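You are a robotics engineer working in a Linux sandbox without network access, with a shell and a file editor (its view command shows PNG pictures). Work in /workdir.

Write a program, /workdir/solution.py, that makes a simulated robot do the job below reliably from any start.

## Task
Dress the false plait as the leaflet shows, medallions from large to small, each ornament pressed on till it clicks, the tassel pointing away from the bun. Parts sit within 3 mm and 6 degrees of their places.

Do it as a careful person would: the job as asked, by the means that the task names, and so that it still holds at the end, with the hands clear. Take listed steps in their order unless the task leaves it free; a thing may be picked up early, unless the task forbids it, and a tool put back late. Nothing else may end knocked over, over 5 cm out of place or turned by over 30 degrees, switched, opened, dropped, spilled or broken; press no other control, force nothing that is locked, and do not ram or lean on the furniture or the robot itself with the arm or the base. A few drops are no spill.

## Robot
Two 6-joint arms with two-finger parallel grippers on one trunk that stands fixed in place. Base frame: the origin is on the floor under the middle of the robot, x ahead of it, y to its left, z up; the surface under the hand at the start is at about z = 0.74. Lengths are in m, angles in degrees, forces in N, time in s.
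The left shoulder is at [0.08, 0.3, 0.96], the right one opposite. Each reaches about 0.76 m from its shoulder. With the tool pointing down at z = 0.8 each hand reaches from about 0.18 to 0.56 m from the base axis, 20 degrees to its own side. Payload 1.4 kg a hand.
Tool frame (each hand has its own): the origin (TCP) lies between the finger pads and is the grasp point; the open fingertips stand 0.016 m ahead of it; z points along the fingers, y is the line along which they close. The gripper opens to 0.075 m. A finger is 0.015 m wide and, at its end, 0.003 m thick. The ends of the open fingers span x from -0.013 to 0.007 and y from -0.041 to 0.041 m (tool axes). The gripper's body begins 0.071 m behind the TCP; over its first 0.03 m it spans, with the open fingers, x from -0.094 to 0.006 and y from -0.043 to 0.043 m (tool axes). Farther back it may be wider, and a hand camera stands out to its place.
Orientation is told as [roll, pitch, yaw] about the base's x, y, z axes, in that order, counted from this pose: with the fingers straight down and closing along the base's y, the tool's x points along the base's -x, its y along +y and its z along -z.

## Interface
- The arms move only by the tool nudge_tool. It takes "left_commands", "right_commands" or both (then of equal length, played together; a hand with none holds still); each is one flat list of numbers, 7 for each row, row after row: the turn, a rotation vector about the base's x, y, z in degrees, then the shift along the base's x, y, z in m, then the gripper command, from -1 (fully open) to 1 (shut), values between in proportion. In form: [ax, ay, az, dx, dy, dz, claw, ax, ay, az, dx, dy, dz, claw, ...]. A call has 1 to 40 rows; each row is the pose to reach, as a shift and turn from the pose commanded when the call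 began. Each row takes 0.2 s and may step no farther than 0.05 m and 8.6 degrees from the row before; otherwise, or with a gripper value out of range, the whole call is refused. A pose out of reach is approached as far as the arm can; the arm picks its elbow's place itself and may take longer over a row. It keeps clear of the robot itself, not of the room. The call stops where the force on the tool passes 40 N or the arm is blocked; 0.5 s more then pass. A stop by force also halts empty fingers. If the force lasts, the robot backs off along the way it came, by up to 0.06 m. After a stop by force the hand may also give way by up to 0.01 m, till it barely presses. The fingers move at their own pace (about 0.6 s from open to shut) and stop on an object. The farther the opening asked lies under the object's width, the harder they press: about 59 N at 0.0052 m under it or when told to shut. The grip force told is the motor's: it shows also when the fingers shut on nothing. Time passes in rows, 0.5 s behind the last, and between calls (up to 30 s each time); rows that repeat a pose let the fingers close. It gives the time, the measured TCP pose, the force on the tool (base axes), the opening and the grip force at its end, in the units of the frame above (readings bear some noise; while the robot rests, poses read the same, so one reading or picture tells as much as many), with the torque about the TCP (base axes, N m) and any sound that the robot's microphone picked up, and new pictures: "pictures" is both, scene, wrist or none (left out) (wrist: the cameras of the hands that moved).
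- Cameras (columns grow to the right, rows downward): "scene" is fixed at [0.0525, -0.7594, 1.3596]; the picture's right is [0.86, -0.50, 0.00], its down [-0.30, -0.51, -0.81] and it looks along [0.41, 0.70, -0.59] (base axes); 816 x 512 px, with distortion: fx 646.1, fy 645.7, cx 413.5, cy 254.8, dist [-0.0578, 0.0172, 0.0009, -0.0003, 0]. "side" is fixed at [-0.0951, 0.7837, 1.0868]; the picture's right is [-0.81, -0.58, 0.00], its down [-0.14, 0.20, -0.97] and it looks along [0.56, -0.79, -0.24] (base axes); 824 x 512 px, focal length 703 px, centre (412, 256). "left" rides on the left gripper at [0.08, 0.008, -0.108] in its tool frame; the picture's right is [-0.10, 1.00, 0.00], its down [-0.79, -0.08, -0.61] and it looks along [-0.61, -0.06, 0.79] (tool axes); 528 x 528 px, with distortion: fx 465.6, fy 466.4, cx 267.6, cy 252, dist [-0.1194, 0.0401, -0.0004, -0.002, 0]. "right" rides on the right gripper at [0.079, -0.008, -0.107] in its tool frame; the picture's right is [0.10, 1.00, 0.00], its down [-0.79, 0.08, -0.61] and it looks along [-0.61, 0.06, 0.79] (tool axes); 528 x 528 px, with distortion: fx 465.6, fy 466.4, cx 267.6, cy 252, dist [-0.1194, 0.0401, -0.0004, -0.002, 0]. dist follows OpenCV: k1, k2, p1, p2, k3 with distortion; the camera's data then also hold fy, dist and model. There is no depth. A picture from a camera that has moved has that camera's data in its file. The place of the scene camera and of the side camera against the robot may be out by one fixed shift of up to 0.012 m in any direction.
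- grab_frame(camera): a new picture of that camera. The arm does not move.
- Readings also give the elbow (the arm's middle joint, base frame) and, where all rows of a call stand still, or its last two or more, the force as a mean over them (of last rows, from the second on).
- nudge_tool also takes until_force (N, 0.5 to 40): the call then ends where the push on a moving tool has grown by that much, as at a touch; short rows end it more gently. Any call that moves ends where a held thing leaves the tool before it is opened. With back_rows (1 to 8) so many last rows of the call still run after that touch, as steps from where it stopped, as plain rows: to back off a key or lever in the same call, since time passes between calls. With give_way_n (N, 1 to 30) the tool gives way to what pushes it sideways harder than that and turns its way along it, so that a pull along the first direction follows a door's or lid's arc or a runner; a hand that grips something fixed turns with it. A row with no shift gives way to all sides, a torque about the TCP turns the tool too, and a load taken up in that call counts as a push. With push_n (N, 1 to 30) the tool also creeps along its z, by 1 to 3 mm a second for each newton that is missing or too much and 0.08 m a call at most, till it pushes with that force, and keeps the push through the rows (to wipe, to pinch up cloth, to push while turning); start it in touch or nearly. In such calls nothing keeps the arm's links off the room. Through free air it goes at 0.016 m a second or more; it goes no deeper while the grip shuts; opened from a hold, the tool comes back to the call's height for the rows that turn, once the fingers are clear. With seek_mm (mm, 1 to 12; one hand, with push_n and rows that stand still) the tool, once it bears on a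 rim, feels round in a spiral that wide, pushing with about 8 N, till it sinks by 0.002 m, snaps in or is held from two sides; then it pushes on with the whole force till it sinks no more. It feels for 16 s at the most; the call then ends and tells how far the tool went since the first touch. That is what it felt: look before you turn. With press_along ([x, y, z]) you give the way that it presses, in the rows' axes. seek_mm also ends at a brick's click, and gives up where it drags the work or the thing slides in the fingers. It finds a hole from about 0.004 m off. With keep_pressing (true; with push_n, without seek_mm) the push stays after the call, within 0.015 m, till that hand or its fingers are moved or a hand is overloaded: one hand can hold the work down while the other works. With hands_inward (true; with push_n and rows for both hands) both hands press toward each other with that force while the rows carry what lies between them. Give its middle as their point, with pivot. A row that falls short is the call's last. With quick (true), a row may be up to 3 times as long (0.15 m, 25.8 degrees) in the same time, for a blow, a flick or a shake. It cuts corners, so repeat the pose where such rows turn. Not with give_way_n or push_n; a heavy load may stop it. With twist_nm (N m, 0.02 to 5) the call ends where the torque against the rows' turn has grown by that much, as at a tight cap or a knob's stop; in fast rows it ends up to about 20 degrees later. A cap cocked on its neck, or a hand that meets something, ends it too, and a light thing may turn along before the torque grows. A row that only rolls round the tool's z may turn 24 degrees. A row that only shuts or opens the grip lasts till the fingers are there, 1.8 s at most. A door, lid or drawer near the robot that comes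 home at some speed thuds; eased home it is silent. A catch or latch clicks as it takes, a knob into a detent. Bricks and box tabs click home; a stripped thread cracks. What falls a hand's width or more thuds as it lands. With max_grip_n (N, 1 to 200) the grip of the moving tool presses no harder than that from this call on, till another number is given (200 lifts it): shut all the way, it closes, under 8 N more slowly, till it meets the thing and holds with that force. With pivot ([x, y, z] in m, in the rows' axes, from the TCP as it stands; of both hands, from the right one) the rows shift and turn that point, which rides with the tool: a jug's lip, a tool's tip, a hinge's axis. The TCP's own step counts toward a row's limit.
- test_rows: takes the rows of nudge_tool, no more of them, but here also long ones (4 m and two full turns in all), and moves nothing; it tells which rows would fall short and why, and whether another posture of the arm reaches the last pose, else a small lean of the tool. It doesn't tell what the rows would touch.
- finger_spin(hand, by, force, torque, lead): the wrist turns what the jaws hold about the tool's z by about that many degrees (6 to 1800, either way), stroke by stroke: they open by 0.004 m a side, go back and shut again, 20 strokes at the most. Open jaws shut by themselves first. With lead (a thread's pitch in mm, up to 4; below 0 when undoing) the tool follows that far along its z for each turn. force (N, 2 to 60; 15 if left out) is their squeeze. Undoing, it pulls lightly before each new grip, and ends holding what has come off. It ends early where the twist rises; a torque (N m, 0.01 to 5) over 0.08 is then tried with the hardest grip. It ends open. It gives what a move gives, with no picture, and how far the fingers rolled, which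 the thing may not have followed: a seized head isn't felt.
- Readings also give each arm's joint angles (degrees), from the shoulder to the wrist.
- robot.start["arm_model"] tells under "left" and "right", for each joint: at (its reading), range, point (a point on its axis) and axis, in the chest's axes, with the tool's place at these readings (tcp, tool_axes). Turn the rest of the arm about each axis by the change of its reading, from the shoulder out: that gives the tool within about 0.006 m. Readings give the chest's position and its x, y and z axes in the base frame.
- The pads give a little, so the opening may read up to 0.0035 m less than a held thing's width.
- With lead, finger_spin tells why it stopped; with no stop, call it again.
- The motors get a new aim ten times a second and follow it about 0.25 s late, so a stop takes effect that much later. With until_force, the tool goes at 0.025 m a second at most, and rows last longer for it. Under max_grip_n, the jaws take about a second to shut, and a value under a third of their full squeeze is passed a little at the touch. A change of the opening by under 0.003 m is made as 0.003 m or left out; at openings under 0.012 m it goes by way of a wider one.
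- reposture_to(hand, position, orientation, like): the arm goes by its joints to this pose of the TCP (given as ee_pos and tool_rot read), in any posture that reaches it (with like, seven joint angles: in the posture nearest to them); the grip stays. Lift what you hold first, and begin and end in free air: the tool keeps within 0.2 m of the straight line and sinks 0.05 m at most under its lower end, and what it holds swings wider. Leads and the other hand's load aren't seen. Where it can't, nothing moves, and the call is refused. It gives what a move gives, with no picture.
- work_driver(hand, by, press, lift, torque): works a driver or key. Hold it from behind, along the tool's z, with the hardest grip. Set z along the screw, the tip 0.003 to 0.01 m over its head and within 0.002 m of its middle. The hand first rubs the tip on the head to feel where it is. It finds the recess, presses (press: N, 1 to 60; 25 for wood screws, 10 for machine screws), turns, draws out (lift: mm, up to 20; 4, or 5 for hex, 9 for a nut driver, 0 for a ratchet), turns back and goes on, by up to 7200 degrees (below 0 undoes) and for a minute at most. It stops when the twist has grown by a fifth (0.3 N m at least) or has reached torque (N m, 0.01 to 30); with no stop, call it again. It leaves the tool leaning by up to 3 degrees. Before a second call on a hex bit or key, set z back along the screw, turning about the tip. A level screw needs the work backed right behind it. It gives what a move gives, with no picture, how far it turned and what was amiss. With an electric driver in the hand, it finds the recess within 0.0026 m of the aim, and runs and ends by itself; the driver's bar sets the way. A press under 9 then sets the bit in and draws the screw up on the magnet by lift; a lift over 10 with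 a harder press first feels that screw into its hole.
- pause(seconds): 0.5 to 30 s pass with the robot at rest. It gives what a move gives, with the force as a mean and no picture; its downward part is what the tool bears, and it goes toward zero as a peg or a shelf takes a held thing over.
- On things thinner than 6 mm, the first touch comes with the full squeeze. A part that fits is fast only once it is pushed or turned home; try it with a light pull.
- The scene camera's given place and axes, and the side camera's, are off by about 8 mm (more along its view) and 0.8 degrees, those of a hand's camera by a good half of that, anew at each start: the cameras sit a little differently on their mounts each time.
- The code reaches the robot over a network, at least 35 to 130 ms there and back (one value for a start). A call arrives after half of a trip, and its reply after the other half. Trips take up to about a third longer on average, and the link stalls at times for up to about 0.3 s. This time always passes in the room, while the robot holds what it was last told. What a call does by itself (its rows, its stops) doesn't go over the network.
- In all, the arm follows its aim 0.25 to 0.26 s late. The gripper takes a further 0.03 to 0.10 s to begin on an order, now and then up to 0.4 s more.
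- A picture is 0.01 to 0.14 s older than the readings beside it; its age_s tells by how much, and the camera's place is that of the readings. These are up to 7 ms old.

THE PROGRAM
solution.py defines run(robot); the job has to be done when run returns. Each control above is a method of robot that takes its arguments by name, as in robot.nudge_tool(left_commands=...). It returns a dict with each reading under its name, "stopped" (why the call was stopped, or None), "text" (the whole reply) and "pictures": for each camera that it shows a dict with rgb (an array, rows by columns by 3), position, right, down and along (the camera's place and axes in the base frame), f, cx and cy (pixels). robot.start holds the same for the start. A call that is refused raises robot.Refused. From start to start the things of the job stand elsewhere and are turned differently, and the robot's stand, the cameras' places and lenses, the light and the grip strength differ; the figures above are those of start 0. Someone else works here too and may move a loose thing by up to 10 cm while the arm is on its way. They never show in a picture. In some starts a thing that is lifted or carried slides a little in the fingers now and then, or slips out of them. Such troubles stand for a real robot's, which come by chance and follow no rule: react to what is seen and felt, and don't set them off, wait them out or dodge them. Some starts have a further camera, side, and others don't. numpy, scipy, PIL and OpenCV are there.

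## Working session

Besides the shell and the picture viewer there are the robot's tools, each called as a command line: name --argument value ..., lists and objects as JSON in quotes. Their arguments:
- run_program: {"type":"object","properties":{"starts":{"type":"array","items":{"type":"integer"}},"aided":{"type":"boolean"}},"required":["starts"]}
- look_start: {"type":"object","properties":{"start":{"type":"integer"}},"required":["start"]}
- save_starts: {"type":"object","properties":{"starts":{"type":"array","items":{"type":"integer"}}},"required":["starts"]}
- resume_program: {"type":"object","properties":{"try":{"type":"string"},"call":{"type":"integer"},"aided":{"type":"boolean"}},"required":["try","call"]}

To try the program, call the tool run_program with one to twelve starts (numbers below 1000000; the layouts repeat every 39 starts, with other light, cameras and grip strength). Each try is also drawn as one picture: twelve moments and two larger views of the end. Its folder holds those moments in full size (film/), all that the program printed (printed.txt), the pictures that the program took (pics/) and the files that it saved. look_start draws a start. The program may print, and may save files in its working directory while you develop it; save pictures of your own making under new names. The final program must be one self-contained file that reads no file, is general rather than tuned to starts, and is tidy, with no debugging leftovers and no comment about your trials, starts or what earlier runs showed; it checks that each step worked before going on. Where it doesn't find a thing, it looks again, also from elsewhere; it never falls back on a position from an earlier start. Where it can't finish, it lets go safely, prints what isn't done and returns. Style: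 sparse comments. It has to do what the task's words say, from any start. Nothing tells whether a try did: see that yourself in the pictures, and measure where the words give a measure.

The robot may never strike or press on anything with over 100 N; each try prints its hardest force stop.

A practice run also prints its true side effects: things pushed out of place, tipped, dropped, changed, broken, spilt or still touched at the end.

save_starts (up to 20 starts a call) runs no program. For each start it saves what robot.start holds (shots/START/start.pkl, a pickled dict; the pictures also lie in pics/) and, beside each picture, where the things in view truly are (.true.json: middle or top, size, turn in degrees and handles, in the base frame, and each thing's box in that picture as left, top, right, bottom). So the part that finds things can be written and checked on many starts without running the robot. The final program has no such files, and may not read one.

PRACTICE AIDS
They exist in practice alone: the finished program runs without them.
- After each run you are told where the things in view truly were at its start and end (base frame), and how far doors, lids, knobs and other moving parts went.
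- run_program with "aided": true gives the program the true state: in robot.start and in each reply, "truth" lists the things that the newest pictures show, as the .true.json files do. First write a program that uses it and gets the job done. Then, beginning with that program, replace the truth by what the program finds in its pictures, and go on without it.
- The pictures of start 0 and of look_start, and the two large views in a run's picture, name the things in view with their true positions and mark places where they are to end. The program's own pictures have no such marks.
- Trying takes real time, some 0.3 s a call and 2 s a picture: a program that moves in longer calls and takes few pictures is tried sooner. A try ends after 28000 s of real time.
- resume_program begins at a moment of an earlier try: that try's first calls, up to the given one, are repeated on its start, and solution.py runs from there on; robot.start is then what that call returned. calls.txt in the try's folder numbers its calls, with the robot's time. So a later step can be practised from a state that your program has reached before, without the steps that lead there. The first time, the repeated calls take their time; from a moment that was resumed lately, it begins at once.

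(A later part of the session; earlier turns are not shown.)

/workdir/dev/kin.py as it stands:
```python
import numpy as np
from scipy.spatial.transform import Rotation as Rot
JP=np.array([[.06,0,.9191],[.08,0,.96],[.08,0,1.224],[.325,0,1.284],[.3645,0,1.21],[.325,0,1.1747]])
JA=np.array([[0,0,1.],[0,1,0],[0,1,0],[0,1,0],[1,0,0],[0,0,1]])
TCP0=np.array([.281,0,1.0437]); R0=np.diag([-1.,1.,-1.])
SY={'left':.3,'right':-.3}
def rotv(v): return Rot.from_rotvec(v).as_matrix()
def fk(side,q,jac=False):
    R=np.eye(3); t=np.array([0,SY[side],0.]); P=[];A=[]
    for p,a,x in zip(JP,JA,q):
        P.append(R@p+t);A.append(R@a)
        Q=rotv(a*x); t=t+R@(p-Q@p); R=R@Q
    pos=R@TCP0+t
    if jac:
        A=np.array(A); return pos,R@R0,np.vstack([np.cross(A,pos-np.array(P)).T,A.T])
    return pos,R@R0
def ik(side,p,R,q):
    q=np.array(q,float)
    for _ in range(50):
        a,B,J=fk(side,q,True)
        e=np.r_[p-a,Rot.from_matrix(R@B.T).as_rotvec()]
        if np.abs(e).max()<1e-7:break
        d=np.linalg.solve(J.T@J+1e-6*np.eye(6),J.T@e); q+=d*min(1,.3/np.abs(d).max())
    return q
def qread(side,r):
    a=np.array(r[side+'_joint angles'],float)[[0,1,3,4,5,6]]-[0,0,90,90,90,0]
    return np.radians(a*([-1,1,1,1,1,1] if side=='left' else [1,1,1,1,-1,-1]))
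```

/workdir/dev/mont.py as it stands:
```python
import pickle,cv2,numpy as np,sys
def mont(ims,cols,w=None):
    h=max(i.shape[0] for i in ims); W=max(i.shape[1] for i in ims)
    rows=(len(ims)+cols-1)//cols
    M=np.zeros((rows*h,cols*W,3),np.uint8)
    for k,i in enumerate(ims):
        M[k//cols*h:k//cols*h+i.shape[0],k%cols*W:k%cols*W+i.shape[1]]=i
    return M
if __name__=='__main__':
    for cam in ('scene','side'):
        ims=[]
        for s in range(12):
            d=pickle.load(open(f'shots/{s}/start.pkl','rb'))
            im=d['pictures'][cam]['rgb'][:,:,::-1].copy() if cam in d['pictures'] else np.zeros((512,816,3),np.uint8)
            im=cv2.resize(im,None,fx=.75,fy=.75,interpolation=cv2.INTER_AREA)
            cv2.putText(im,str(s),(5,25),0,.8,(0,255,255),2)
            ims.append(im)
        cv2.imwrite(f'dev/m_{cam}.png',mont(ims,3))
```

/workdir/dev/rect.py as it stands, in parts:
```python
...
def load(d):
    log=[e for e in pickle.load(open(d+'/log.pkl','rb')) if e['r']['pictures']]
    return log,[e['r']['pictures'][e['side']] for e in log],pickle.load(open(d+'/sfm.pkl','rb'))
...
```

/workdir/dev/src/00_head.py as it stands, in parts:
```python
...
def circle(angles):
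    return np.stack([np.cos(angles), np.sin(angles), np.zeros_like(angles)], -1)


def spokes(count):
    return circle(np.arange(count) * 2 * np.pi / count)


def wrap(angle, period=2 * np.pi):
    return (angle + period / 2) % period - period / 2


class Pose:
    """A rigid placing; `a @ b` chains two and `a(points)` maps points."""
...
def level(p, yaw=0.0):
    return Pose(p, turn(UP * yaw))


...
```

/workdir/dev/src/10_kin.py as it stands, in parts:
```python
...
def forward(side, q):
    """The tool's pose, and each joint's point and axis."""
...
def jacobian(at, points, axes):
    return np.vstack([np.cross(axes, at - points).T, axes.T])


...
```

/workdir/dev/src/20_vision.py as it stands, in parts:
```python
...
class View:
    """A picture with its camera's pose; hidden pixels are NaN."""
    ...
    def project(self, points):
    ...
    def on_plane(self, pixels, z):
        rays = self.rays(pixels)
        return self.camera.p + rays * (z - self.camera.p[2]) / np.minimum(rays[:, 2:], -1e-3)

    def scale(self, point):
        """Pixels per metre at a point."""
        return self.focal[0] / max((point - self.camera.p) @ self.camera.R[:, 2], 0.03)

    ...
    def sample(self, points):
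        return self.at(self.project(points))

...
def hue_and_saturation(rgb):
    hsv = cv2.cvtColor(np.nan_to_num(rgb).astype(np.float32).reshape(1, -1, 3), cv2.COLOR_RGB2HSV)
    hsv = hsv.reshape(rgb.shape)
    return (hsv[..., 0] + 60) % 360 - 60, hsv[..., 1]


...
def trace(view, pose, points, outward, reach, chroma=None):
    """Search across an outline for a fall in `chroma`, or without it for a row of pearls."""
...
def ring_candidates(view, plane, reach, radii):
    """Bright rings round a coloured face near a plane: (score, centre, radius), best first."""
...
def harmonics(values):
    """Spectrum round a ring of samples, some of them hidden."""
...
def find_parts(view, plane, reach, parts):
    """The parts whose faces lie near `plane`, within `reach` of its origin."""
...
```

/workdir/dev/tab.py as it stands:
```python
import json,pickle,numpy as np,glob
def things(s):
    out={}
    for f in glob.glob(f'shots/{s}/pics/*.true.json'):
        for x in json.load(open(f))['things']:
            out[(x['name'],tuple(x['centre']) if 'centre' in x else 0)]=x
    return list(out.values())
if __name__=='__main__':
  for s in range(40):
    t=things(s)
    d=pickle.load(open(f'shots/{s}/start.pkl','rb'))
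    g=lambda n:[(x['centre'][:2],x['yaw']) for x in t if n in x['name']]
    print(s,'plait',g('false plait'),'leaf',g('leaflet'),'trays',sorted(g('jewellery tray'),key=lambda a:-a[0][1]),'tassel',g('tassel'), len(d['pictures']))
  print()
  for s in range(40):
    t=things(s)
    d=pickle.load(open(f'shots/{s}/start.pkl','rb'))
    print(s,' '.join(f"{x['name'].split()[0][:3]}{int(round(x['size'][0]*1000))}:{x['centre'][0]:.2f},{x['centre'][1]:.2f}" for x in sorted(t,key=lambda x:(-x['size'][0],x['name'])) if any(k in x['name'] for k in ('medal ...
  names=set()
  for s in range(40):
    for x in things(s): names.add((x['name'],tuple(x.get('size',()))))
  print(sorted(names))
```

View /workdir/start0/pics/000_scene.png

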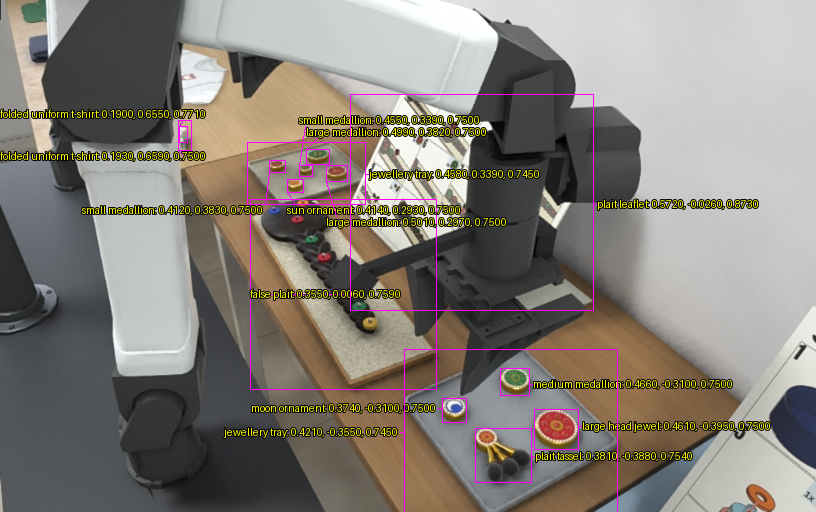

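```bash
cd /workdir && cat dev/t1.py && ls runs/004_start0/pics | head -50 && cat shots/0/pics/000_left.true.json | head -60 && cat dev/rect.py
```

```text
import sys,pickle,time;sys.path.insert(0,'dev')
from vis0 import *
from tab import things
np.set_printoptions(precision=2,suppress=True,linewidth=200)
out=[];fp=[];t0=time.time()
for s in range(40):
    d=pickle.load(open(f'shots/{s}/start.pkl','rb'))
    T=[]
    for x in things(s):
        if any(k in x['name'] for k in ('medallion','ornament','head','tassel')):
            c=np.array(x['centre']);c[2]=.755
            if 'tassel' in x['name']: c-=.021*circle(np.radians(x['yaw']))
            T.append((x['name'][:3]+str(round(x['size'][0]*1000)),c,x['yaw']))
    for side in ('left','right'):
        v=View(d['pictures'][side]); got=[]
        for sc,c,r in ring_candidates(v,.755,v.origin+[.2,0,0],.22):
            f=fit_ring(v,c,r)
            if f is None: continue
            n,tc,yaw=min(T,key=lambda t:np.linalg.norm(t[1]-c))
            a=np.linspace(0,2*np.pi,256,endpoint=False)
            col=np.nanmedian(v.sample(f[0]+(circle(a)@f[1].T)[:,None]*np.linspace(.5*r,r-.0028,6)[:,None]).reshape(-1,3),0)
            W=np.nan_to_num(v.sample(f[0]+(circle(a)@f[1].T)[:,None]*np.array([r-.0007,r,r+.0007])[:,None]).min(-1).mean(1)); F=abs(np.fft.rfft(W)); N=F[15:60].argmax()+15
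            e=dict(s=s,side=side,n=n,tc=tc,yaw=yaw,sc=sc,c=f[0],Q=f[1],r=r*(.755-v.origin[2])/(f[0][2]-v.origin[2]),r0=r,cov=f[2],res=f[3],col=col,N=N,dist=np.linalg.norm(c-v.origin))
            (got if np.linalg.norm(tc-c)<.035 else fp).append(e)
        out+=got
print(time.time()-t0)
pickle.dump((out,fp),open('dev/t1.pkl','wb'))
for n in sorted({e['n'] for e in out}):
    L=[e for e in out if e['n']==n]; P=lambda k:np.percentile([e[k] for e in L],[0,10,50,90,100])
    hsv=np.array([cv2.cvtColor(e['col'][None,None].astype(np.float32),cv2.COLOR_RGB2HSV)[0,0] for e in L]); hsv[:,0]=(hsv[:,0]+60)%360-60
    print(n,len(L),'sc',P('sc'),'r',P('r')*1e3,'cov',P('cov'),'N',P('N'),'\n     hue',np.percentile(hsv[:,0],[0,10,50,90,100]),np.percentile(hsv[:,1],[0,10,50,90,100]),P('res'))
print(len(fp),[(e['s'],e['side'],round(float(e['sc']),2),round(float(e['cov']),2),int(e['N'])) for e in fp if e['cov']>.55])
000_left.json
000_left.png
000_right.json
000_right.png
000_scene.json
000_scene.png
000_side.json
000_side.png
001_left.json
001_left.png
002_left.json
002_left.png
003_left.json
003_left.png
005_left.json
005_left.png
006_left.json
006_left.png
007_left.json
007_left.png
009_left.json
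009_left.png
010_left.json
010_left.png
011_left.json
011_left.png
012_left.json
012_left.png
014_right.json
014_right.png
015_right.json
015_right.png
016_right.json
016_right.png
018_right.json
018_right.png
019_right.json
019_right.png
019_scene.json
019_scene.png
020_right.json
020_right.png
022_side.json
022_side.png
{"time_s": 0.0, "things": [{"name": "false plait", "centre": [0.355, 0.006, 0.759], "size": [0.44, 0.125, 0.038], "yaw": -93.0, "tilt": 0, "foot_top_z": [0.74, 0.778], "box": [-19, 23, 185, 217]}, {"name": "large head jewel", "centre": [0.461, -0.395, 0.75], "size": [0.05, 0.05, 0.011], "yaw": -90.0, "tilt": 0, "foot_top_z": [0.745, 0.756]}, {"name": "sun ornament", "centre": [0.414, 0.293, 0.75], "size": [0.029, 0.029, 0.011], "yaw": -89.0, "tilt": 0, "foot_top_z": [0.745, 0.756], "box": [249, 140, 287, 180]}, {"name": "moon ornament", "centre": [0.374, -0.31, 0.75], "size": [0.029, 0.029, 0.011], "yaw": -90.0, "tilt": 0, "foot_top_z": [0.745, 0.756]}, {"name": "large medallion", "centre": [0.499, 0.382, 0.75], "size": [0.046, 0.046, 0.011], "yaw": -89.0, "tilt": 0, "foot_top_z": [0.745, 0.756], "box": [361, 210, 417, 261]}, {"name": "large medallion", "centre": [0.501, 0.297, 0.75], "size": [0.041, 0.041, 0.011], "yaw": -89.0, "tilt": 0, "foot_top_z": [0.745, 0.756], "box": [267, 229, 315, 274]}, {"name": "medium medallion", "centre": [0.466, -0.31, 0.75], "size": [0.036, 0.036, 0.011], "yaw": -90.0, "tilt": 0, "foot_top_z": [0.745, 0.756]}, {"name": "small medallion", "centre": [0.412, 0.383, 0.75], "size": [0.031, 0.031, 0.011], "yaw": -89.0, "tilt": 0, "foot_top_z": [0.745, 0.756], "box": [365, 117, 410, 162]}, {"name": "small medallion", "centre": [0.455, 0.339, 0.75], "size": [0.026, 0.026, 0.011], "yaw": -89.0, "tilt": 0, "foot_top_z": [0.745, 0.756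], "box": [317, 180, 352, 215]}, {"name": "plait tassel", "centre": [0.381, -0.388, 0.754], "size": [0.068, 0.055, 0.018], "yaw": -90.0, "tilt": 0, "foot_top_z": [0.745, 0.763]}, {"name": "jewellery tray", "centre": [0.458, 0.339, 0.745], "size": [0.185, 0.185, 0.011], "yaw": -89.0, "tilt": 0, "foot_top_z": [0.74, 0.751], "box": [192, 61, 454, 300]}, {"name": "jewellery tray", "centre": [0.421, -0.355, 0.745], "size": [0.185, 0.185, 0.011], "yaw": -90.0, "tilt": 0, "foot_top_z": [0.74, 0.751]}, {"name": "school bottle", "centre": [0.318, -0.63, 0.813], "size": [0.056, 0.056, 0.146], "yaw": -90.0, "tilt": 0, "foot_top_z": [0.74, 0.886]}, {"name": "plait leaflet", "centre": [0.572, -0.026, 0.873], "size": [0.42, 0.193, 0.265], "yaw": -90.0, "tilt": 0, "foot_top_z": [0.74, 1.005], "box": [-19, 240, 215, 537]}, {"name": "folded uniform t-shirt", "centre": [0.19, 0.655, 0.771], "size": [0.189, 0.229, 0.021], "yaw": -89.0, "tilt": 0, "foot_top_z": [0.758, 0.783]}, {"name": "folded uniform t-shirt", "centre": [0.193, 0.659, 0.75], "size": [0.189, 0.229, 0.021], "yaw": -91.0, "tilt": 0, "foot_top_z": [0.738, 0.762]}]}import sys,pickle,cv2;sys.path.insert(0,'dev')
from kin import *
from mont import mont
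from tab import things
from scipy.optimize import least_squares
np.set_printoptions(precision=2,suppress=True,linewidth=200)
def proj(p,R,C,X):
    P=(X-C)@R; x,y=P[...,0]/P[...,2],P[...,1]/P[...,2]; k1,k2,p1,p2,k3=p['dist']; r=x*x+y*y; s=1+r*(k1+r*k2)
    return np.stack([p['f']*(x*s+2*p1*x*y+p2*(r+2*x*x))+p['cx'],p['fy']*(y*s+p1*(r+2*y*y)+2*p2*x*y)+p['cy']],-1)
def load(d):
    log=[e for e in pickle.load(open(d+'/log.pkl','rb')) if e['r']['pictures']]
    return log,[e['r']['pictures'][e['side']] for e in log],pickle.load(open(d+'/sfm.pkl','rb'))
if __name__=='__main__':
    ims=[]
    for s in (2,13,34):
        log,pics,S=load(f'runs/007_start{s}'); X=S['X']
        im=np.zeros((560,1400,3),np.uint8); x0=np.median(X[:,0])
        for x in X:
            cv2.circle(im,(int((x[0]-x0)*2500+400),int(540-(x[2]-.72)*2500)),1,(255,255,255))
            if x[2]<.8: cv2.circle(im,(int((x[1])*1200+1050),int(540-(x[2]-.72)*2500)),1,(255,255,0))
        ims.append(im[250:])
    cv2.imwrite('dev/a.png',mont(ims,1))
```

```bash
cd /workdir && python3 -c "
import cv2,glob,sys
sys.path.insert(0,'dev')
from mont import mont
f=sorted(glob.glob('runs/004_start0/pics/*.png'))
print(f)
ims=[cv2.imread(x) for x in f if 'left' in x or 'right' in x]
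cv2.imwrite('dev/a.png',mont(ims[:12],4))
"
```

```text
['runs/004_start0/pics/000_left.png', 'runs/004_start0/pics/000_right.png', 'runs/004_start0/pics/000_scene.png', 'runs/004_start0/pics/000_side.png', 'runs/004_start0/pics/001_left.png', 'runs/004_start0/pics/002_left.png', 'runs/004_start0/pics/003_left.png', 'runs/004_start0/pics/005_left.png', 'runs/004_start0/pics/006_left.png', 'runs/004_start0/pics/007_left.png', 'runs/004_start0/pics/009_left.png', 'runs/004_start0/pics/010_left.png', 'runs/004_start0/pics/011_left.png', 'runs/004_start0/pics/012_left.png', 'runs/004_start0/pics/014_right.png', 'runs/004_start0/pics/015_right.png', 'runs/004_start0/pics/016_right.png', 'runs/004_start0/pics/018_right.png', 'runs/004_start0/pics/019_right.png', 'runs/004_start0/pics/019_scene.png', 'runs/004_start0/pics/020_right.png', 'runs/004_start0/pics/022_side.png']
```

View /workdir/dev/a.png

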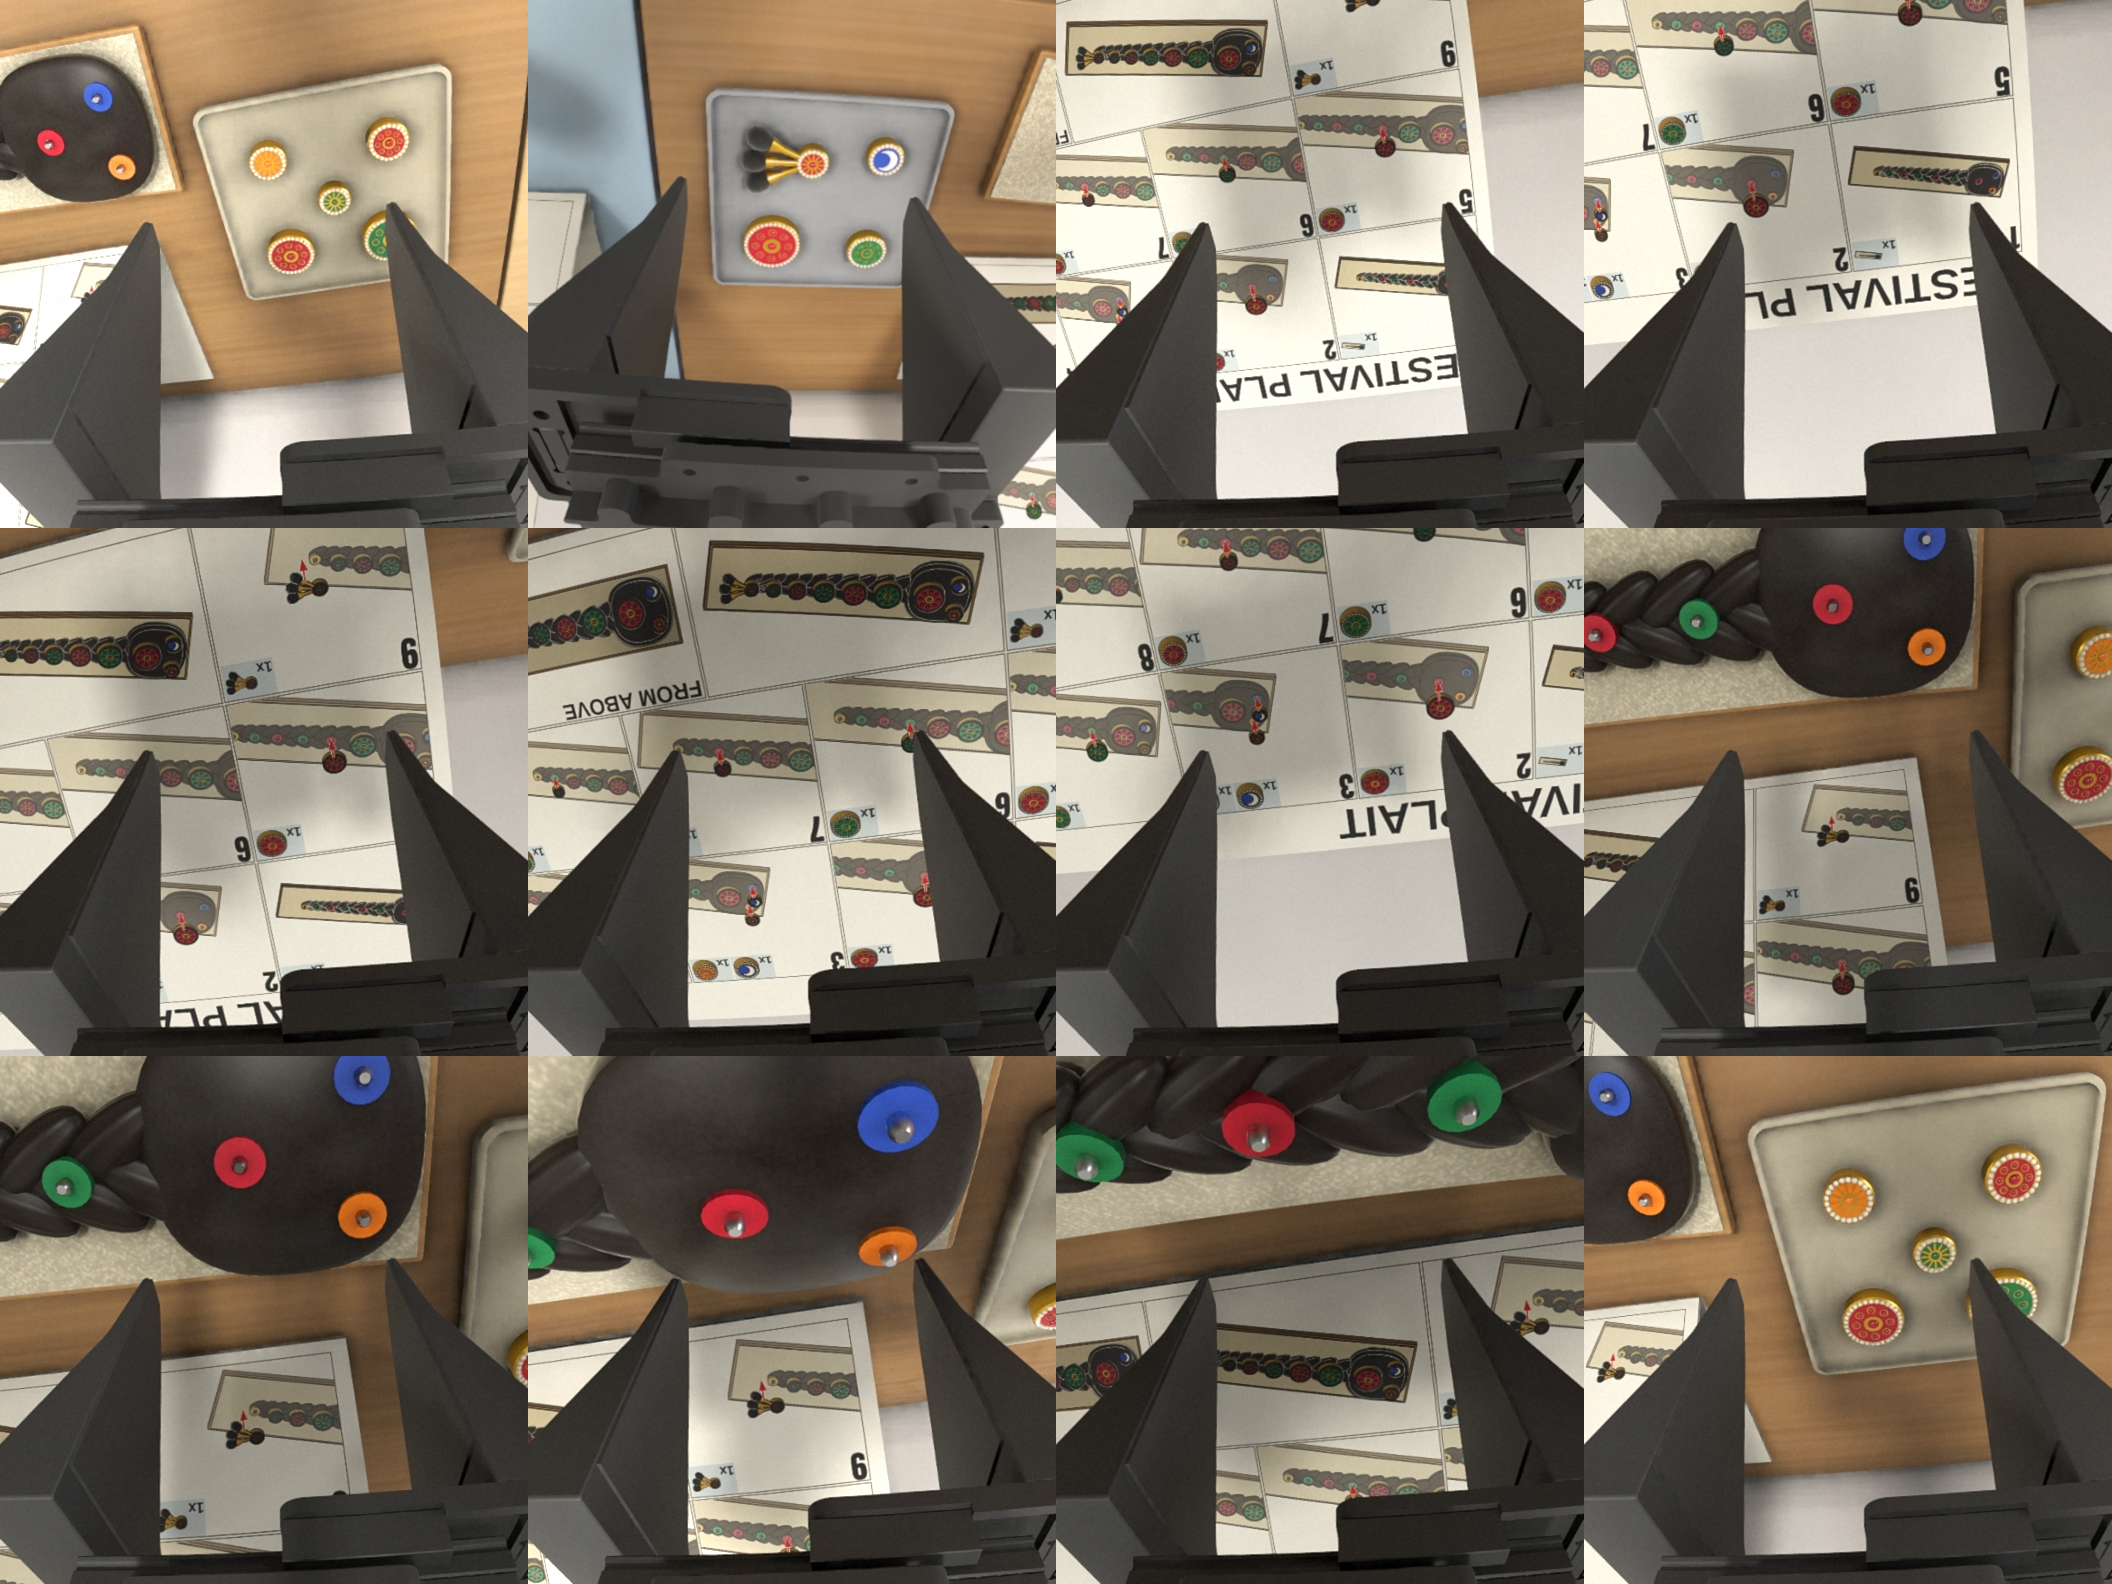

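```bash
cd /workdir && cat > dev/t3.py <<'EOF'
import sys,pickle,time,glob;sys.path.insert(0,'dev')
from tab import things
for f in sorted(glob.glob('dev/src/[012]*.py')): exec(compile(open(f).read(),f,'exec'))
np.set_printoptions(precision=2,suppress=True,linewidth=200)
def truth_parts(T):
    out={}
    for x in T:
        n=x['name']
        if 'centre' not in x: continue
        c=np.array(x['centre'],float)
        if 'tassel' in n: p=TASSEL; c-=.021*circle(np.radians(x['yaw']))
        elif 'moon' in n: p=MOON
        elif 'sun' in n: p=PARTS[2]
        elif 'head' in n: p=PARTS[0]
        elif 'medallion' in n: p=min(PARTS[3:8],key=lambda p:abs(2*p.radius-x['size'][0]))
        else: continue
        c[2]=x['foot_top_z'][0]+FACE_HEIGHT
        out[p]=level(c,np.radians(x['yaw']))
    return out
def campose(p): return Pose(p['position'],np.array([p['right'],p['down'],p['along']]).T)
if __name__=='__main__':
    res={p:[] for p in PARTS}; miss={p:[] for p in PARTS}; t0=time.time()
    for s in range(40):
        d=pickle.load(open(f'shots/{s}/start.pkl','rb')); T=truth_parts(things(s))
        for side in ('left','right'):
            v=View(d['pictures'][side],campose(d['pictures'][side]))
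            c=v.on_plane([[264,230]],.7545)[0]
            F=find_parts(v,level(c),.2,PARTS)
            for p in PARTS:
                if p not in T: continue
                px=v.project(T[p].p)
                if p in F:
                    e=np.r_[(F[p].pose.p-T[p].p)*1e3,np.degrees(wrap(F[p].pose.yaw-T[p].yaw,2*np.pi/p.folds)),np.degrees(F[p].pose.tilt),F[p].support]
                    res[p].append(e)
                    if np.linalg.norm(e[:3])>40 or abs(e[3])>12 and p.folds==1: print('BAD',s,side,p.name,e)
                elif (px>40).all() and px[0]<490 and px[1]<300: miss[p].append((s,side))
    print(time.time()-t0)
    for p in PARTS:
        E=np.array(res[p]); print(p.name,len(E),'miss',miss[p])
        if len(E): print('   ',np.median(E,0),E.std(0), np.percentile(E[:,3],[0,10,25,50,75,90,100]))
EOF
python3 dev/t3.py
```

```text
BAD 1 right second medallion [  33.52 -734.73   28.31    2.52   10.1    24.  ]
BAD 3 right fourth medallion [ 114.5  -787.87  -11.98  -19.18   10.98   22.  ]
BAD 5 left tassel [ 193.69  690.42  -32.18 -103.5    10.35   20.  ]
BAD 7 left tassel [ -30.28  732.08   20.64 -150.68    3.57   48.  ]
BAD 7 right fourth medallion [ 110.79 -817.02  -39.85    8.12    9.95   21.  ]
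BAD 9 right fourth medallion [  47.88 -821.11   10.34   15.53   14.59   22.  ]
BAD 14 left tassel [ 85.91 547.72 -56.55  83.28   2.15  48.  ]
BAD 14 right fourth medallion [ 116.92 -809.01   34.87    1.31   14.78   21.  ]
BAD 16 right moon [-1.4  18.05 -9.96 12.43  3.77 47.  ]
BAD 16 right second medallion [   9.18 -656.51   25.13  -19.13    5.6    26.  ]
BAD 16 right fourth medallion [ 155.31 -737.03  -27.22    3.75   11.02   23.  ]
BAD 17 right fourth medallion [ 143.22 -814.15   22.12    4.92    2.21   20.  ]
BAD 18 left fifth medallion [ 28.59  61.04  -6.74 -12.66  14.78  27.  ]
BAD 18 right fourth medallion [  99.53 -811.65  -25.41  -14.68   11.4    21.  ]
BAD 19 right fourth medallion [ 115.21 -815.59  -30.23    4.08   13.92   21.  ]
BAD 20 right moon [12.93  4.69 -8.65 14.69  2.88 44.  ]
BAD 20 right fourth medallion [ 120.66 -789.97   -5.51   12.73   10.17   20.  ]
BAD 21 right fourth medallion [ 178.1  -835.11  -37.65   -8.8     4.44   20.  ]
BAD 22 left tassel [-13.46 556.25 -44.3   92.35   2.43  45.  ]
BAD 22 right fourth medallion [ 101.49 -816.17  -11.87   11.79   13.17   20.  ]
BAD 24 left tassel [ -63.02  726.05   16.25 -150.89    2.28   45.  ]
BAD 25 left third medallion [-56.21 731.81  -8.97  21.32   5.71  21.  ]
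BAD 28 left third medallion [ 20.55 728.01 -10.13  20.14   4.7   22.  ]
BAD 28 right second medallion [ -59.83 -746.46   10.91   21.69    6.16   24.  ]
BAD 28 right fourth medallion [  54.15 -836.11  -14.68  -21.43    4.89   21.  ]
BAD 29 right second medallion [  -7.84 -713.66   -0.16  -15.73   12.53   26.  ]
BAD 30 left tassel [ -13.27  730.44   33.19 -137.64   18.62   25.  ]
BAD 31 right fourth medallion [  13.57 -794.11   37.44   17.53    8.72   21.  ]
BAD 32 left fifth medallion [43.86 89.26 -1.4  -7.7  13.04 24.  ]
BAD 33 right fourth medallion [  90.49 -768.92   13.48  -19.85    2.23   25.  ]
BAD 34 left fifth medallion [ 47.34  28.78 -24.42  14.18   2.77  21.  ]
BAD 35 right fifth medallion [ -86.12 -760.52   22.99   -4.67    2.08   20.  ]
BAD 39 right fourth medallion [  45.16 -780.57    8.38    8.07   13.81   21.  ]
115.29726195335388
head jewel 36 miss []
    [ 1.52 -5.65 -3.73  0.03  2.28 48.  ] [ 7.65 10.44  9.54  2.19  0.99  0.82] [-4.15 -2.7  -1.78  0.03  1.14  3.04  4.87]
moon 14 miss [(0, 'right'), (1, 'right'), (5, 'right'), (7, 'right'), (11, 'right'), (12, 'right'), (17, 'right'), (19, 'right'), (23, 'right'), (24, 'right'), (25, 'right'), (28, 'right'), (29, 'right'), (31, 'right'), (32, 'right'), (33, 'right'), (37, 'right'), (38, 'right')]
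    [ 3.87 -3.03 -7.55  6.15  2.5  48.  ] [9.11 8.29 9.14 3.52 1.8  1.49] [ 1.85  2.98  4.08  6.15  7.8  11.78 14.69]
sun 18 miss [(5, 'left')]
    [ 1.51  1.81 -5.09  0.09  2.44 48.  ] [9.69 7.6  8.64 3.3  1.16 0.82] [-5.15 -1.2  -0.87  0.09  2.92  3.62 11.18]
first medallion 10 miss [(0, 'left'), (6, 'left'), (8, 'left'), (17, 'left'), (19, 'left'), (33, 'left'), (38, 'left'), (39, 'left')]
    [ 5.49 -0.27 -7.12 -0.39  1.56 48.  ] [ 7.86  5.88 12.74  0.75  1.02  3.83] [-1.64 -1.21 -0.83 -0.39  0.33  0.51  0.61]
second medallion 21 miss []
    [ 0.2  -0.15 -1.36  0.38  2.77 48.  ] [ 17.46 281.64  12.77   7.6    2.9    8.84] [-19.13  -4.75  -1.31   0.38   3.16   4.03  21.69]
third medallion 31 miss []
    [ 4.57  1.46 -5.75  0.49  2.64 48.  ] [ 13.76 180.     9.76   5.45   1.26   6.89] [-4.   -2.33 -1.34  0.49  1.71  3.23 21.32]
fourth medallion 40 miss [(7, 'left'), (9, 'left'), (16, 'left'), (21, 'left'), (27, 'left'), (28, 'left')]
    [10.39 -7.56 -7.86  0.98  2.85 41.5 ] [ 55.84 390.09  16.22   8.18   4.43  12.43] [-21.43  -9.39  -0.92   0.98   4.11   8.49  17.53]
fifth medallion 20 miss [(8, 'left')]
    [ 5.56  3.46 -7.17  0.44  2.5  48.  ] [ 26.29 169.93  11.17   6.24   3.64  10.46] [-12.66  -4.97  -1.3    0.44   2.62  12.58  14.18]
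tassel 44 miss []
    [ 2.87 -2.14 -7.37 -0.32  2.99 48.  ] [ 34.19 230.97  15.3   44.63   2.92   5.35] [-150.89   -4.06   -1.93   -0.32    1.09    3.33   92.35]
```

```bash
cd /workdir && cat > dev/t4.py <<'EOF'
import sys;sys.path.insert(0,'dev')
from t3 import *
from mont import mont
ims=[]
cases=[(0,'right',1),(1,'right',1),(5,'right',1),(7,'right',1),(11,'right',1),(16,'right',1),(20,'right',1),(7,'left',7),(14,'left',7),(22,'left',7),(24,'left',7),(8,'left',7),(7,'left',6),(9,'left',6),(16,'left',6),(21,'left',6),(27,'left',6),(5,'left',2),(6,'left',3),(8,'left',3),(17,'left',3),(19,'left',3),(7,'right',8),(14,'right',8)]
for s,side,k in cases:
    d=pickle.load(open(f'shots/{s}/start.pkl','rb')); T=truth_parts(things(s)); part=PARTS[k]
    v=View(d['pictures'][side],campose(d['pictures'][side]))
    ring=part.radius-PEARL_INSET
    C=ring_candidates(v,T[part],.03,np.arange(.88*ring,1.13*ring,.0006))
    px=v.project(T[part].p) if not C else v.project(C[0][1])
    M=np.float32([[4,0,130-4*px[0]],[0,4,130-4*px[1]]])
    im=cv2.warpAffine(d['pictures'][side]['rgb'][:,:,::-1],M,(260,260),flags=cv2.INTER_CUBIC)
    txt=''
    if C:
        sc,centre,radius=C[0]
        guess = Pose(v.camera.p + (centre - v.camera.p) * ring / radius)
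        ways,pose=spokes(48),guess
        for reach, tolerance in ((0.002, 3.0), (0.0015, 2.0), (0.001, 1.5), (0.0008, 1.2)):
            edges = trace(v, pose, ways * ring, ways, reach * v.scale(pose.p))
            sg = fit(v, pose, guess, [0.02] * 3 + [0.1, 0.1, 0.001], [edges], tolerance)
            if sg is None: break
            pose=sg.pose
        if sg:
            for q in edges.pixels: cv2.circle(im,tuple((M@[*q,1]).round().astype(int)),1,(255,0,255))
            ways = spokes(192)[:, None]
            beads = np.abs(harmonics(v.sample(pose(ways * (ring + np.c_[[-6e-4, 0, 6e-4]]))).min(-1)))
            face = v.sample(pose(ways * np.linspace(0.5 * ring, ring - 0.0028, 6)[:, None])).reshape(-1, 3);face = face[np.isfinite(face[:, 0])]
            hue, sat = hue_and_saturation(face[np.ptp(face, axis=1) >= np.median(np.ptp(face, axis=1))].mean(0))
            print(s,side,part.name,'sc %.2f'%sc,sg.support,16+beads[16:48].argmax(),part.pearls,np.sort(beads[16:48])[-3:],'hue %.0f sat %.2f'%(hue,sat))
    else: print(s,side,part.name,'no cand')
    cv2.putText(im,f'{s}',(3,18),0,.6,(0,0,0),2); ims.append(im)
cv2.imwrite('dev/a.png',mont(ims,6))
EOF
python3 dev/t4.py
```

```text
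0 right moon sc 0.36 48 22 22 [0.98 2.84 6.78] hue 229 sat 0.45
1 right moon sc 0.40 46 22 22 [2.07 3.51 9.86] hue 230 sat 0.46
5 right moon sc 0.37 48 22 22 [0.97 1.89 6.03] hue 232 sat 0.43
7 right moon sc 0.62 48 20 22 [1.1  1.56 4.25] hue 21 sat 0.73
11 right moon sc 0.36 46 22 22 [0.63 1.81 2.25] hue 231 sat 0.39
16 right moon sc 0.73 48 20 22 [1.95 3.56 4.03] hue 17 sat 0.72
20 right moon sc 0.56 44 22 22 [1.14 1.24 2.29] hue 228 sat 0.46
7 left fifth medallion sc 0.39 30 19 20 [0.57 0.62 0.72] hue 5 sat 0.73
14 left fifth medallion sc 0.76 48 20 20 [2.23 2.59 7.42] hue 62 sat 0.53
22 left fifth medallion sc 0.80 48 20 20 [1.94 3.32 6.28] hue 60 sat 0.52
24 left fifth medallion sc 0.33 25 17 20 [1.17 1.49 1.89] hue 30 sat 0.82
8 left fifth medallion sc 0.54 31 18 20 [0.62 0.95 1.02] hue 74 sat 0.47
7 left fourth medallion sc 0.46 22 16 23 [0.99 1.01 1.22] hue 6 sat 0.63
9 left fourth medallion no cand
16 left fourth medallion sc 0.49 23 20 23 [3.2  3.26 3.63] hue 4 sat 0.62
21 left fourth medallion no cand
27 left fourth medallion no cand
5 left sun no cand
6 left first medallion no cand
8 left first medallion no cand
17 left first medallion no cand
19 left first medallion sc 0.37 23 34 35 [2.89 3.85 5.62] hue 110 sat 0.40
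7 right tassel sc 1.00 48 20 20 [1.35 1.79 3.91] hue 21 sat 0.74
14 right tassel sc 1.00 48 20 20 [ 2.86  3.35 18.23] hue 5 sat 0.74
```

View /workdir/dev/a.png

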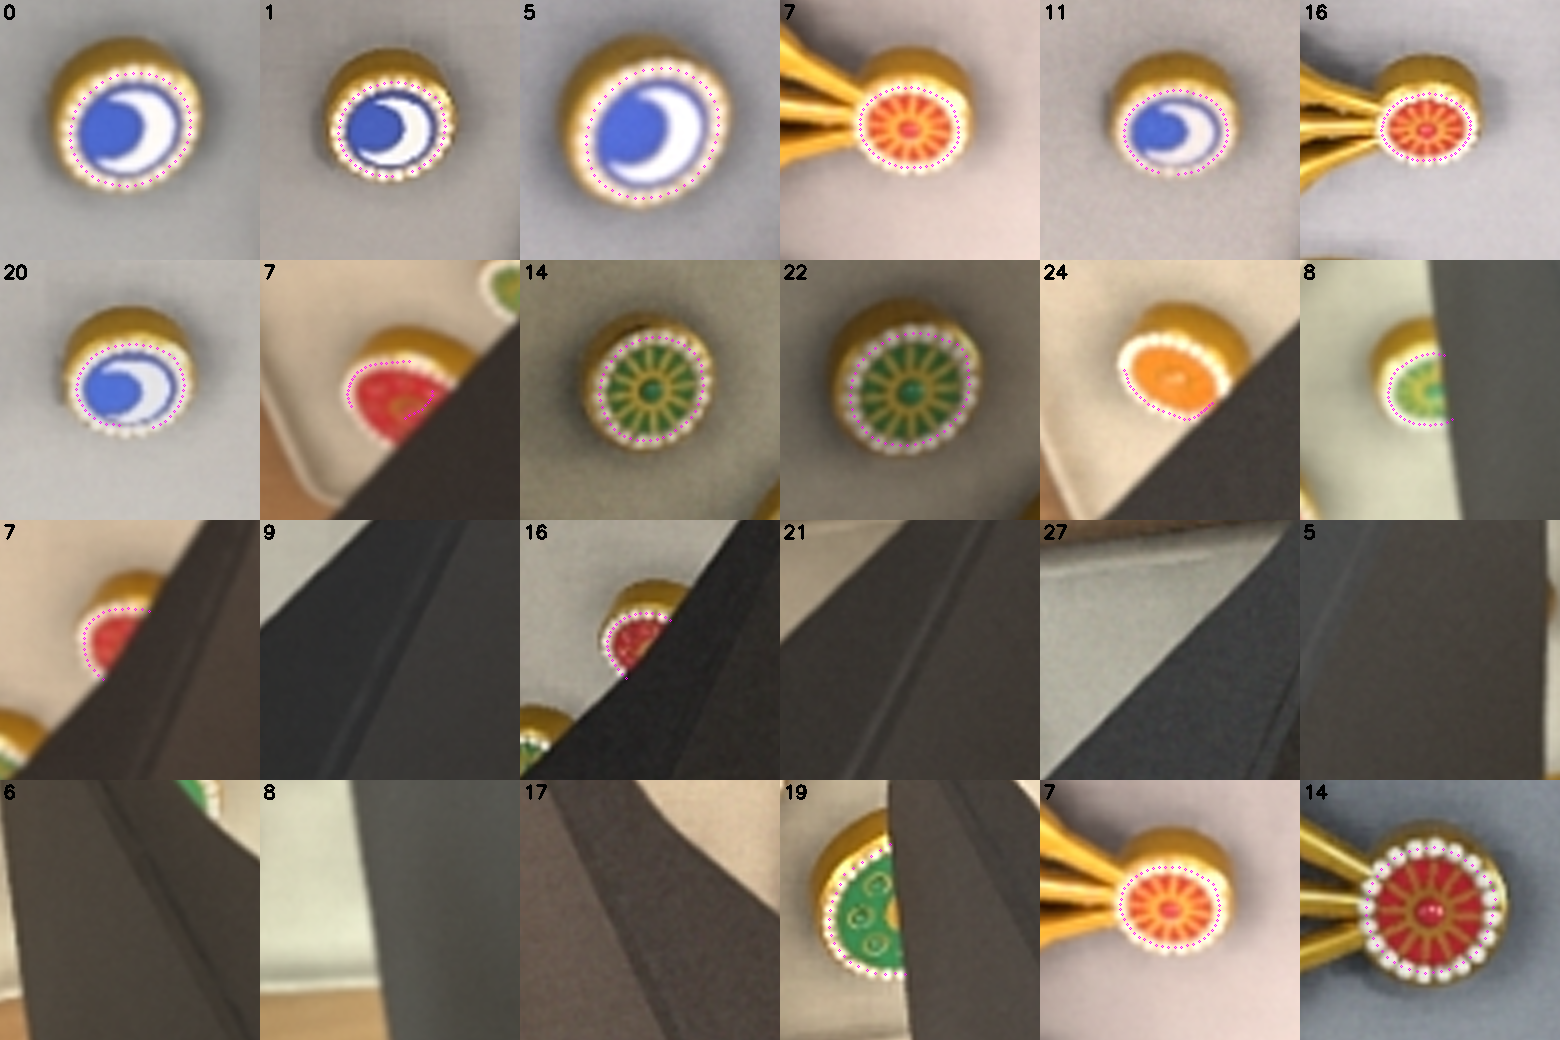

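```bash
cd /workdir && cat > dev/t5.py <<'EOF'
import sys;sys.path.insert(0,'dev')
from t3 import *
for run in ('007_start2','007_start13','007_start34','006_start2'):
  log=pickle.load(open(f'runs/{run}/log.pkl','rb'))
  for side in ('left','right'):
    D=[];T=[];JJ=[];WW=[]
    for e in log:
        if e['side']!=side: continue
        tool,pts,ax=forward(side,e['q']); J=jacobian(tool.p,pts,ax)
        W=np.r_[e['r'][side+'_ft_force'],e['r'][side+'_moment']]
        D.append(e['qc']-e['q']);T.append(J.T@W);JJ.append(J);WW.append(W)
    D=np.array(D);T=np.array(T)
    if not len(D): continue
    K=[np.polyfit(D[:,j],T[:,j],1) for j in range(6)]
    K=np.array(K)
    print(run,side,len(D),'K',K[:,0],'b',K[:,1],'res deg',np.degrees(np.std((T-K[:,1])/K[:,0]-D,0)),'sd deg',np.degrees(D.std(0)))
print(log[3]['r']['text'])
EOF
python3 dev/t5.py
```

```text
007_start2 left 68 K [-11.54   8.79 -59.66  10.09  -6.19   1.12] b [ 0.01  0.14 -0.04  0.1   0.   -0.01] res deg [1.15 2.5  0.67 2.91 0.85 2.3 ] sd deg [0.17 0.38 0.29 0.44 0.15 0.09]
007_start2 right 68 K [ -9.98   9.84 -38.82  30.89  -1.6   -3.45] b [0.04 0.19 0.07 0.13 0.02 0.  ] res deg [1.36 1.96 0.85 0.76 3.15 0.72] sd deg [0.11 0.39 0.38 0.33 0.17 0.15]
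007_start13 left 68 K [  7.85  10.67 -46.71  24.48  -2.27  -4.22] b [ 0.06  0.06 -0.01  0.14  0.02 -0.01] res deg [1.48 1.86 0.72 1.05 1.99 0.8 ] sd deg [0.12 0.39 0.37 0.37 0.38 0.15]
007_start13 right 68 K [ -2.23  -0.44 -37.75  -7.    -2.42  -4.44] b [-0.01  0.06 -0.03 -0.01 -0.   -0.  ] res deg [ 5.48 35.24  0.78  2.55  2.81  0.66] sd deg [0.18 0.29 0.32 0.24 0.38 0.17]
007_start34 left 68 K [ -8.37   5.35 -25.83  20.07  -5.68  -3.91] b [-0.02  0.07 -0.01  0.06 -0.01  0.  ] res deg [1.78 4.42 1.53 1.3  0.9  0.6 ] sd deg [0.16 0.41 0.36 0.42 0.33 0.12]
007_start34 right 68 K [ -9.49  18.26 -54.16  60.1   -2.54  -6.12] b [-0.03  0.19  0.    0.16 -0.01 -0.  ] res deg [1.58 1.98 1.08 0.77 1.86 0.54] sd deg [0.12 0.68 0.5  0.37 0.15 0.14]Traceback (most recent call last):
  File "/workdir/dev/t5.py", line 4, in <module>
    log=pickle.load(open(f'runs/{run}/log.pkl','rb'))
                    ~~~~^^^^^^^^^^^^^^^^^^^^^^^^^^^^
FileNotFoundError: [Errno 2] No such file or directory: 'runs/006_start2/log.pkl'
```

```bash
cd /workdir && ls runs/005_start0 runs/006_start2 runs/004_start0; cat dev/an1.py dev/an2.py dev/base0.py; head -c 2500 runs/005_start0/printed.txt; python3 -c "
import pickle
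log=pickle.load(open('runs/007_start2/log.pkl','rb'));print(log[3]['r']['text'])"
```

```text
runs/004_start0:
calls.txt
film
film.png
log.pkl
pics
printed.txt
solution.py

runs/005_start0:
calls.txt
film
film.png
log.pkl
pics
printed.txt
solution.py

runs/006_start2:
calls.txt
film
film.png
pics
printed.txt
solution.py
import sys,pickle;sys.path.insert(0,'dev')
from kin import *
np.set_printoptions(precision=2,suppress=True,linewidth=200)
log=pickle.load(open(sys.argv[1]+'/log.pkl','rb'))
E=[];T=[]
for i,e in enumerate(log):
    s=e['side'];r=e['r'];q=qread(s,r);qc=ik(s,e['cp'],e['cR'],q)
    p,R,J=fk(s,q,True)
    tau=J.T@np.r_[r[s+'_ft_force'],r[s+'_moment']]
    if i>=94: E.append(qc-q);T.append(tau)
    if len(sys.argv)>2 and (i<27 or 51<=i<64 or 75<=i<108): print(i,np.degrees(q),np.degrees(qc-q),(np.array(r[s+'_ee_pos'])-e['cp'])*1e3,tau)
E=np.array(E);T=np.array(T)
for j in range(6):
    c=np.polyfit(E[:,j],T[:,j],1); print(j,c,np.std(T[:,j]-np.polyval(c,E[:,j])),np.degrees(np.percentile(E[:,j],[0,10,30,50,70,90,100])))
import sys,pickle;sys.path.insert(0,'dev')
from kin import *
np.set_printoptions(precision=2,suppress=True,linewidth=200)
log=pickle.load(open(sys.argv[1]+'/log.pkl','rb'))
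tags=list(dict.fromkeys(e['tag'] for e in log))
for t in tags:
    L=[e for e in log if e['tag']==t]
    dq=np.degrees([e['q']-e['qt'] for e in L]); dp=np.array([fk(e['side'],e['q'])[0]-fk(e['side'],e['qt'])[0] for e in L])*1e3
    print(t,'mean',dq.mean(0),'sd',dq.std(0),'mm',dp.mean(0),dp.std(0))
import numpy as np, cv2, pickle, time
from scipy.spatial.transform import Rotation as Rot
R0=np.diag([-1.,1.,-1.])
def rpy(r): return Rot.from_euler('xyz',r,degrees=True).as_matrix()@R0
def tool(yaw,lean): return rpy([0,-lean,yaw])
class Arm:
    def __init__(s,robot,side,log):
        s.robot,s.side,s.log=robot,side,log
        s.r=robot.start
        s.cp=s.pos.copy(); s.cR=s.R.copy(); s.claw=-1.
    @property
    def pos(s): return np.array(s.r[s.side+'_ee_pos'],float)
    @property
    def R(s): return rpy(s.r[s.side+'_tool_rot'])
    def move(s,p=None,R=None,claw=None,step=.03,hold=1,**kw):
        p=s.cp if p is None else np.array(p,float); R=s.cR if R is None else R
        if claw is not None: s.claw=claw
        rv=Rot.from_matrix(R@s.cR.T).as_rotvec(degrees=True); d=p-s.cp
        n=int(max(1,np.ceil(np.linalg.norm(d)/step),np.ceil(np.linalg.norm(rv)/6)))
        rows=[]
        for k in list(range(1,n+1))+[n]*hold:
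            rows+=[*(rv*k/n),*(d*k/n),s.claw]
        s.r=s.robot.nudge_tool(**{s.side+'_commands':[float(x) for x in rows]},**kw)
        s.cp,s.cR=p,R
        s.log.append(dict(side=s.side,cp=p.copy(),cR=R.copy(),r=s.r))
        return s.r
time_s: 9.2
left_ee_pos: [0.4203, -0.0372, 0.8476]
left_tool_rot: [-0.4, -18.6, -2.1]
left_ft_force: [-2.7, 2.1, -0.2]
left_moment: [-0.03, -0.07, -0.04]
left_finger_gap: 0.0749
left_grip_force: 0.0
left_joint angles: [43.9, 48.4, 0.0, 65.4, 51.8, 102.0, 40.2]
left_elbow: [0.2169, 0.1489, 1.1349]
right_ee_pos: [0.2968, -0.3978, 0.9599]
right_tool_rot: [0.0, 1.7, -0.6]
right_ft_force: [0.3, -0.6, 0.1]
right_moment: [-0.03, -0.01, 0.02]
right_finger_gap: 0.0749
right_grip_force: 0.0
right_joint angles: [-19.0, 7.2, 0.0, 101.8, 72.6, 90.5, -18.4]
right_elbow: [0.11, -0.3171, 1.2221]
left joints allow a turn about the tool's z of: [160.0, -70.0]
chest position: [-0.0, 0.0001, 0.9599]
chest axes: [[1.0, 0.0, 0.0], [0.0, 1.0, 0.0], [0.0, 0.0, 1.0]]
```

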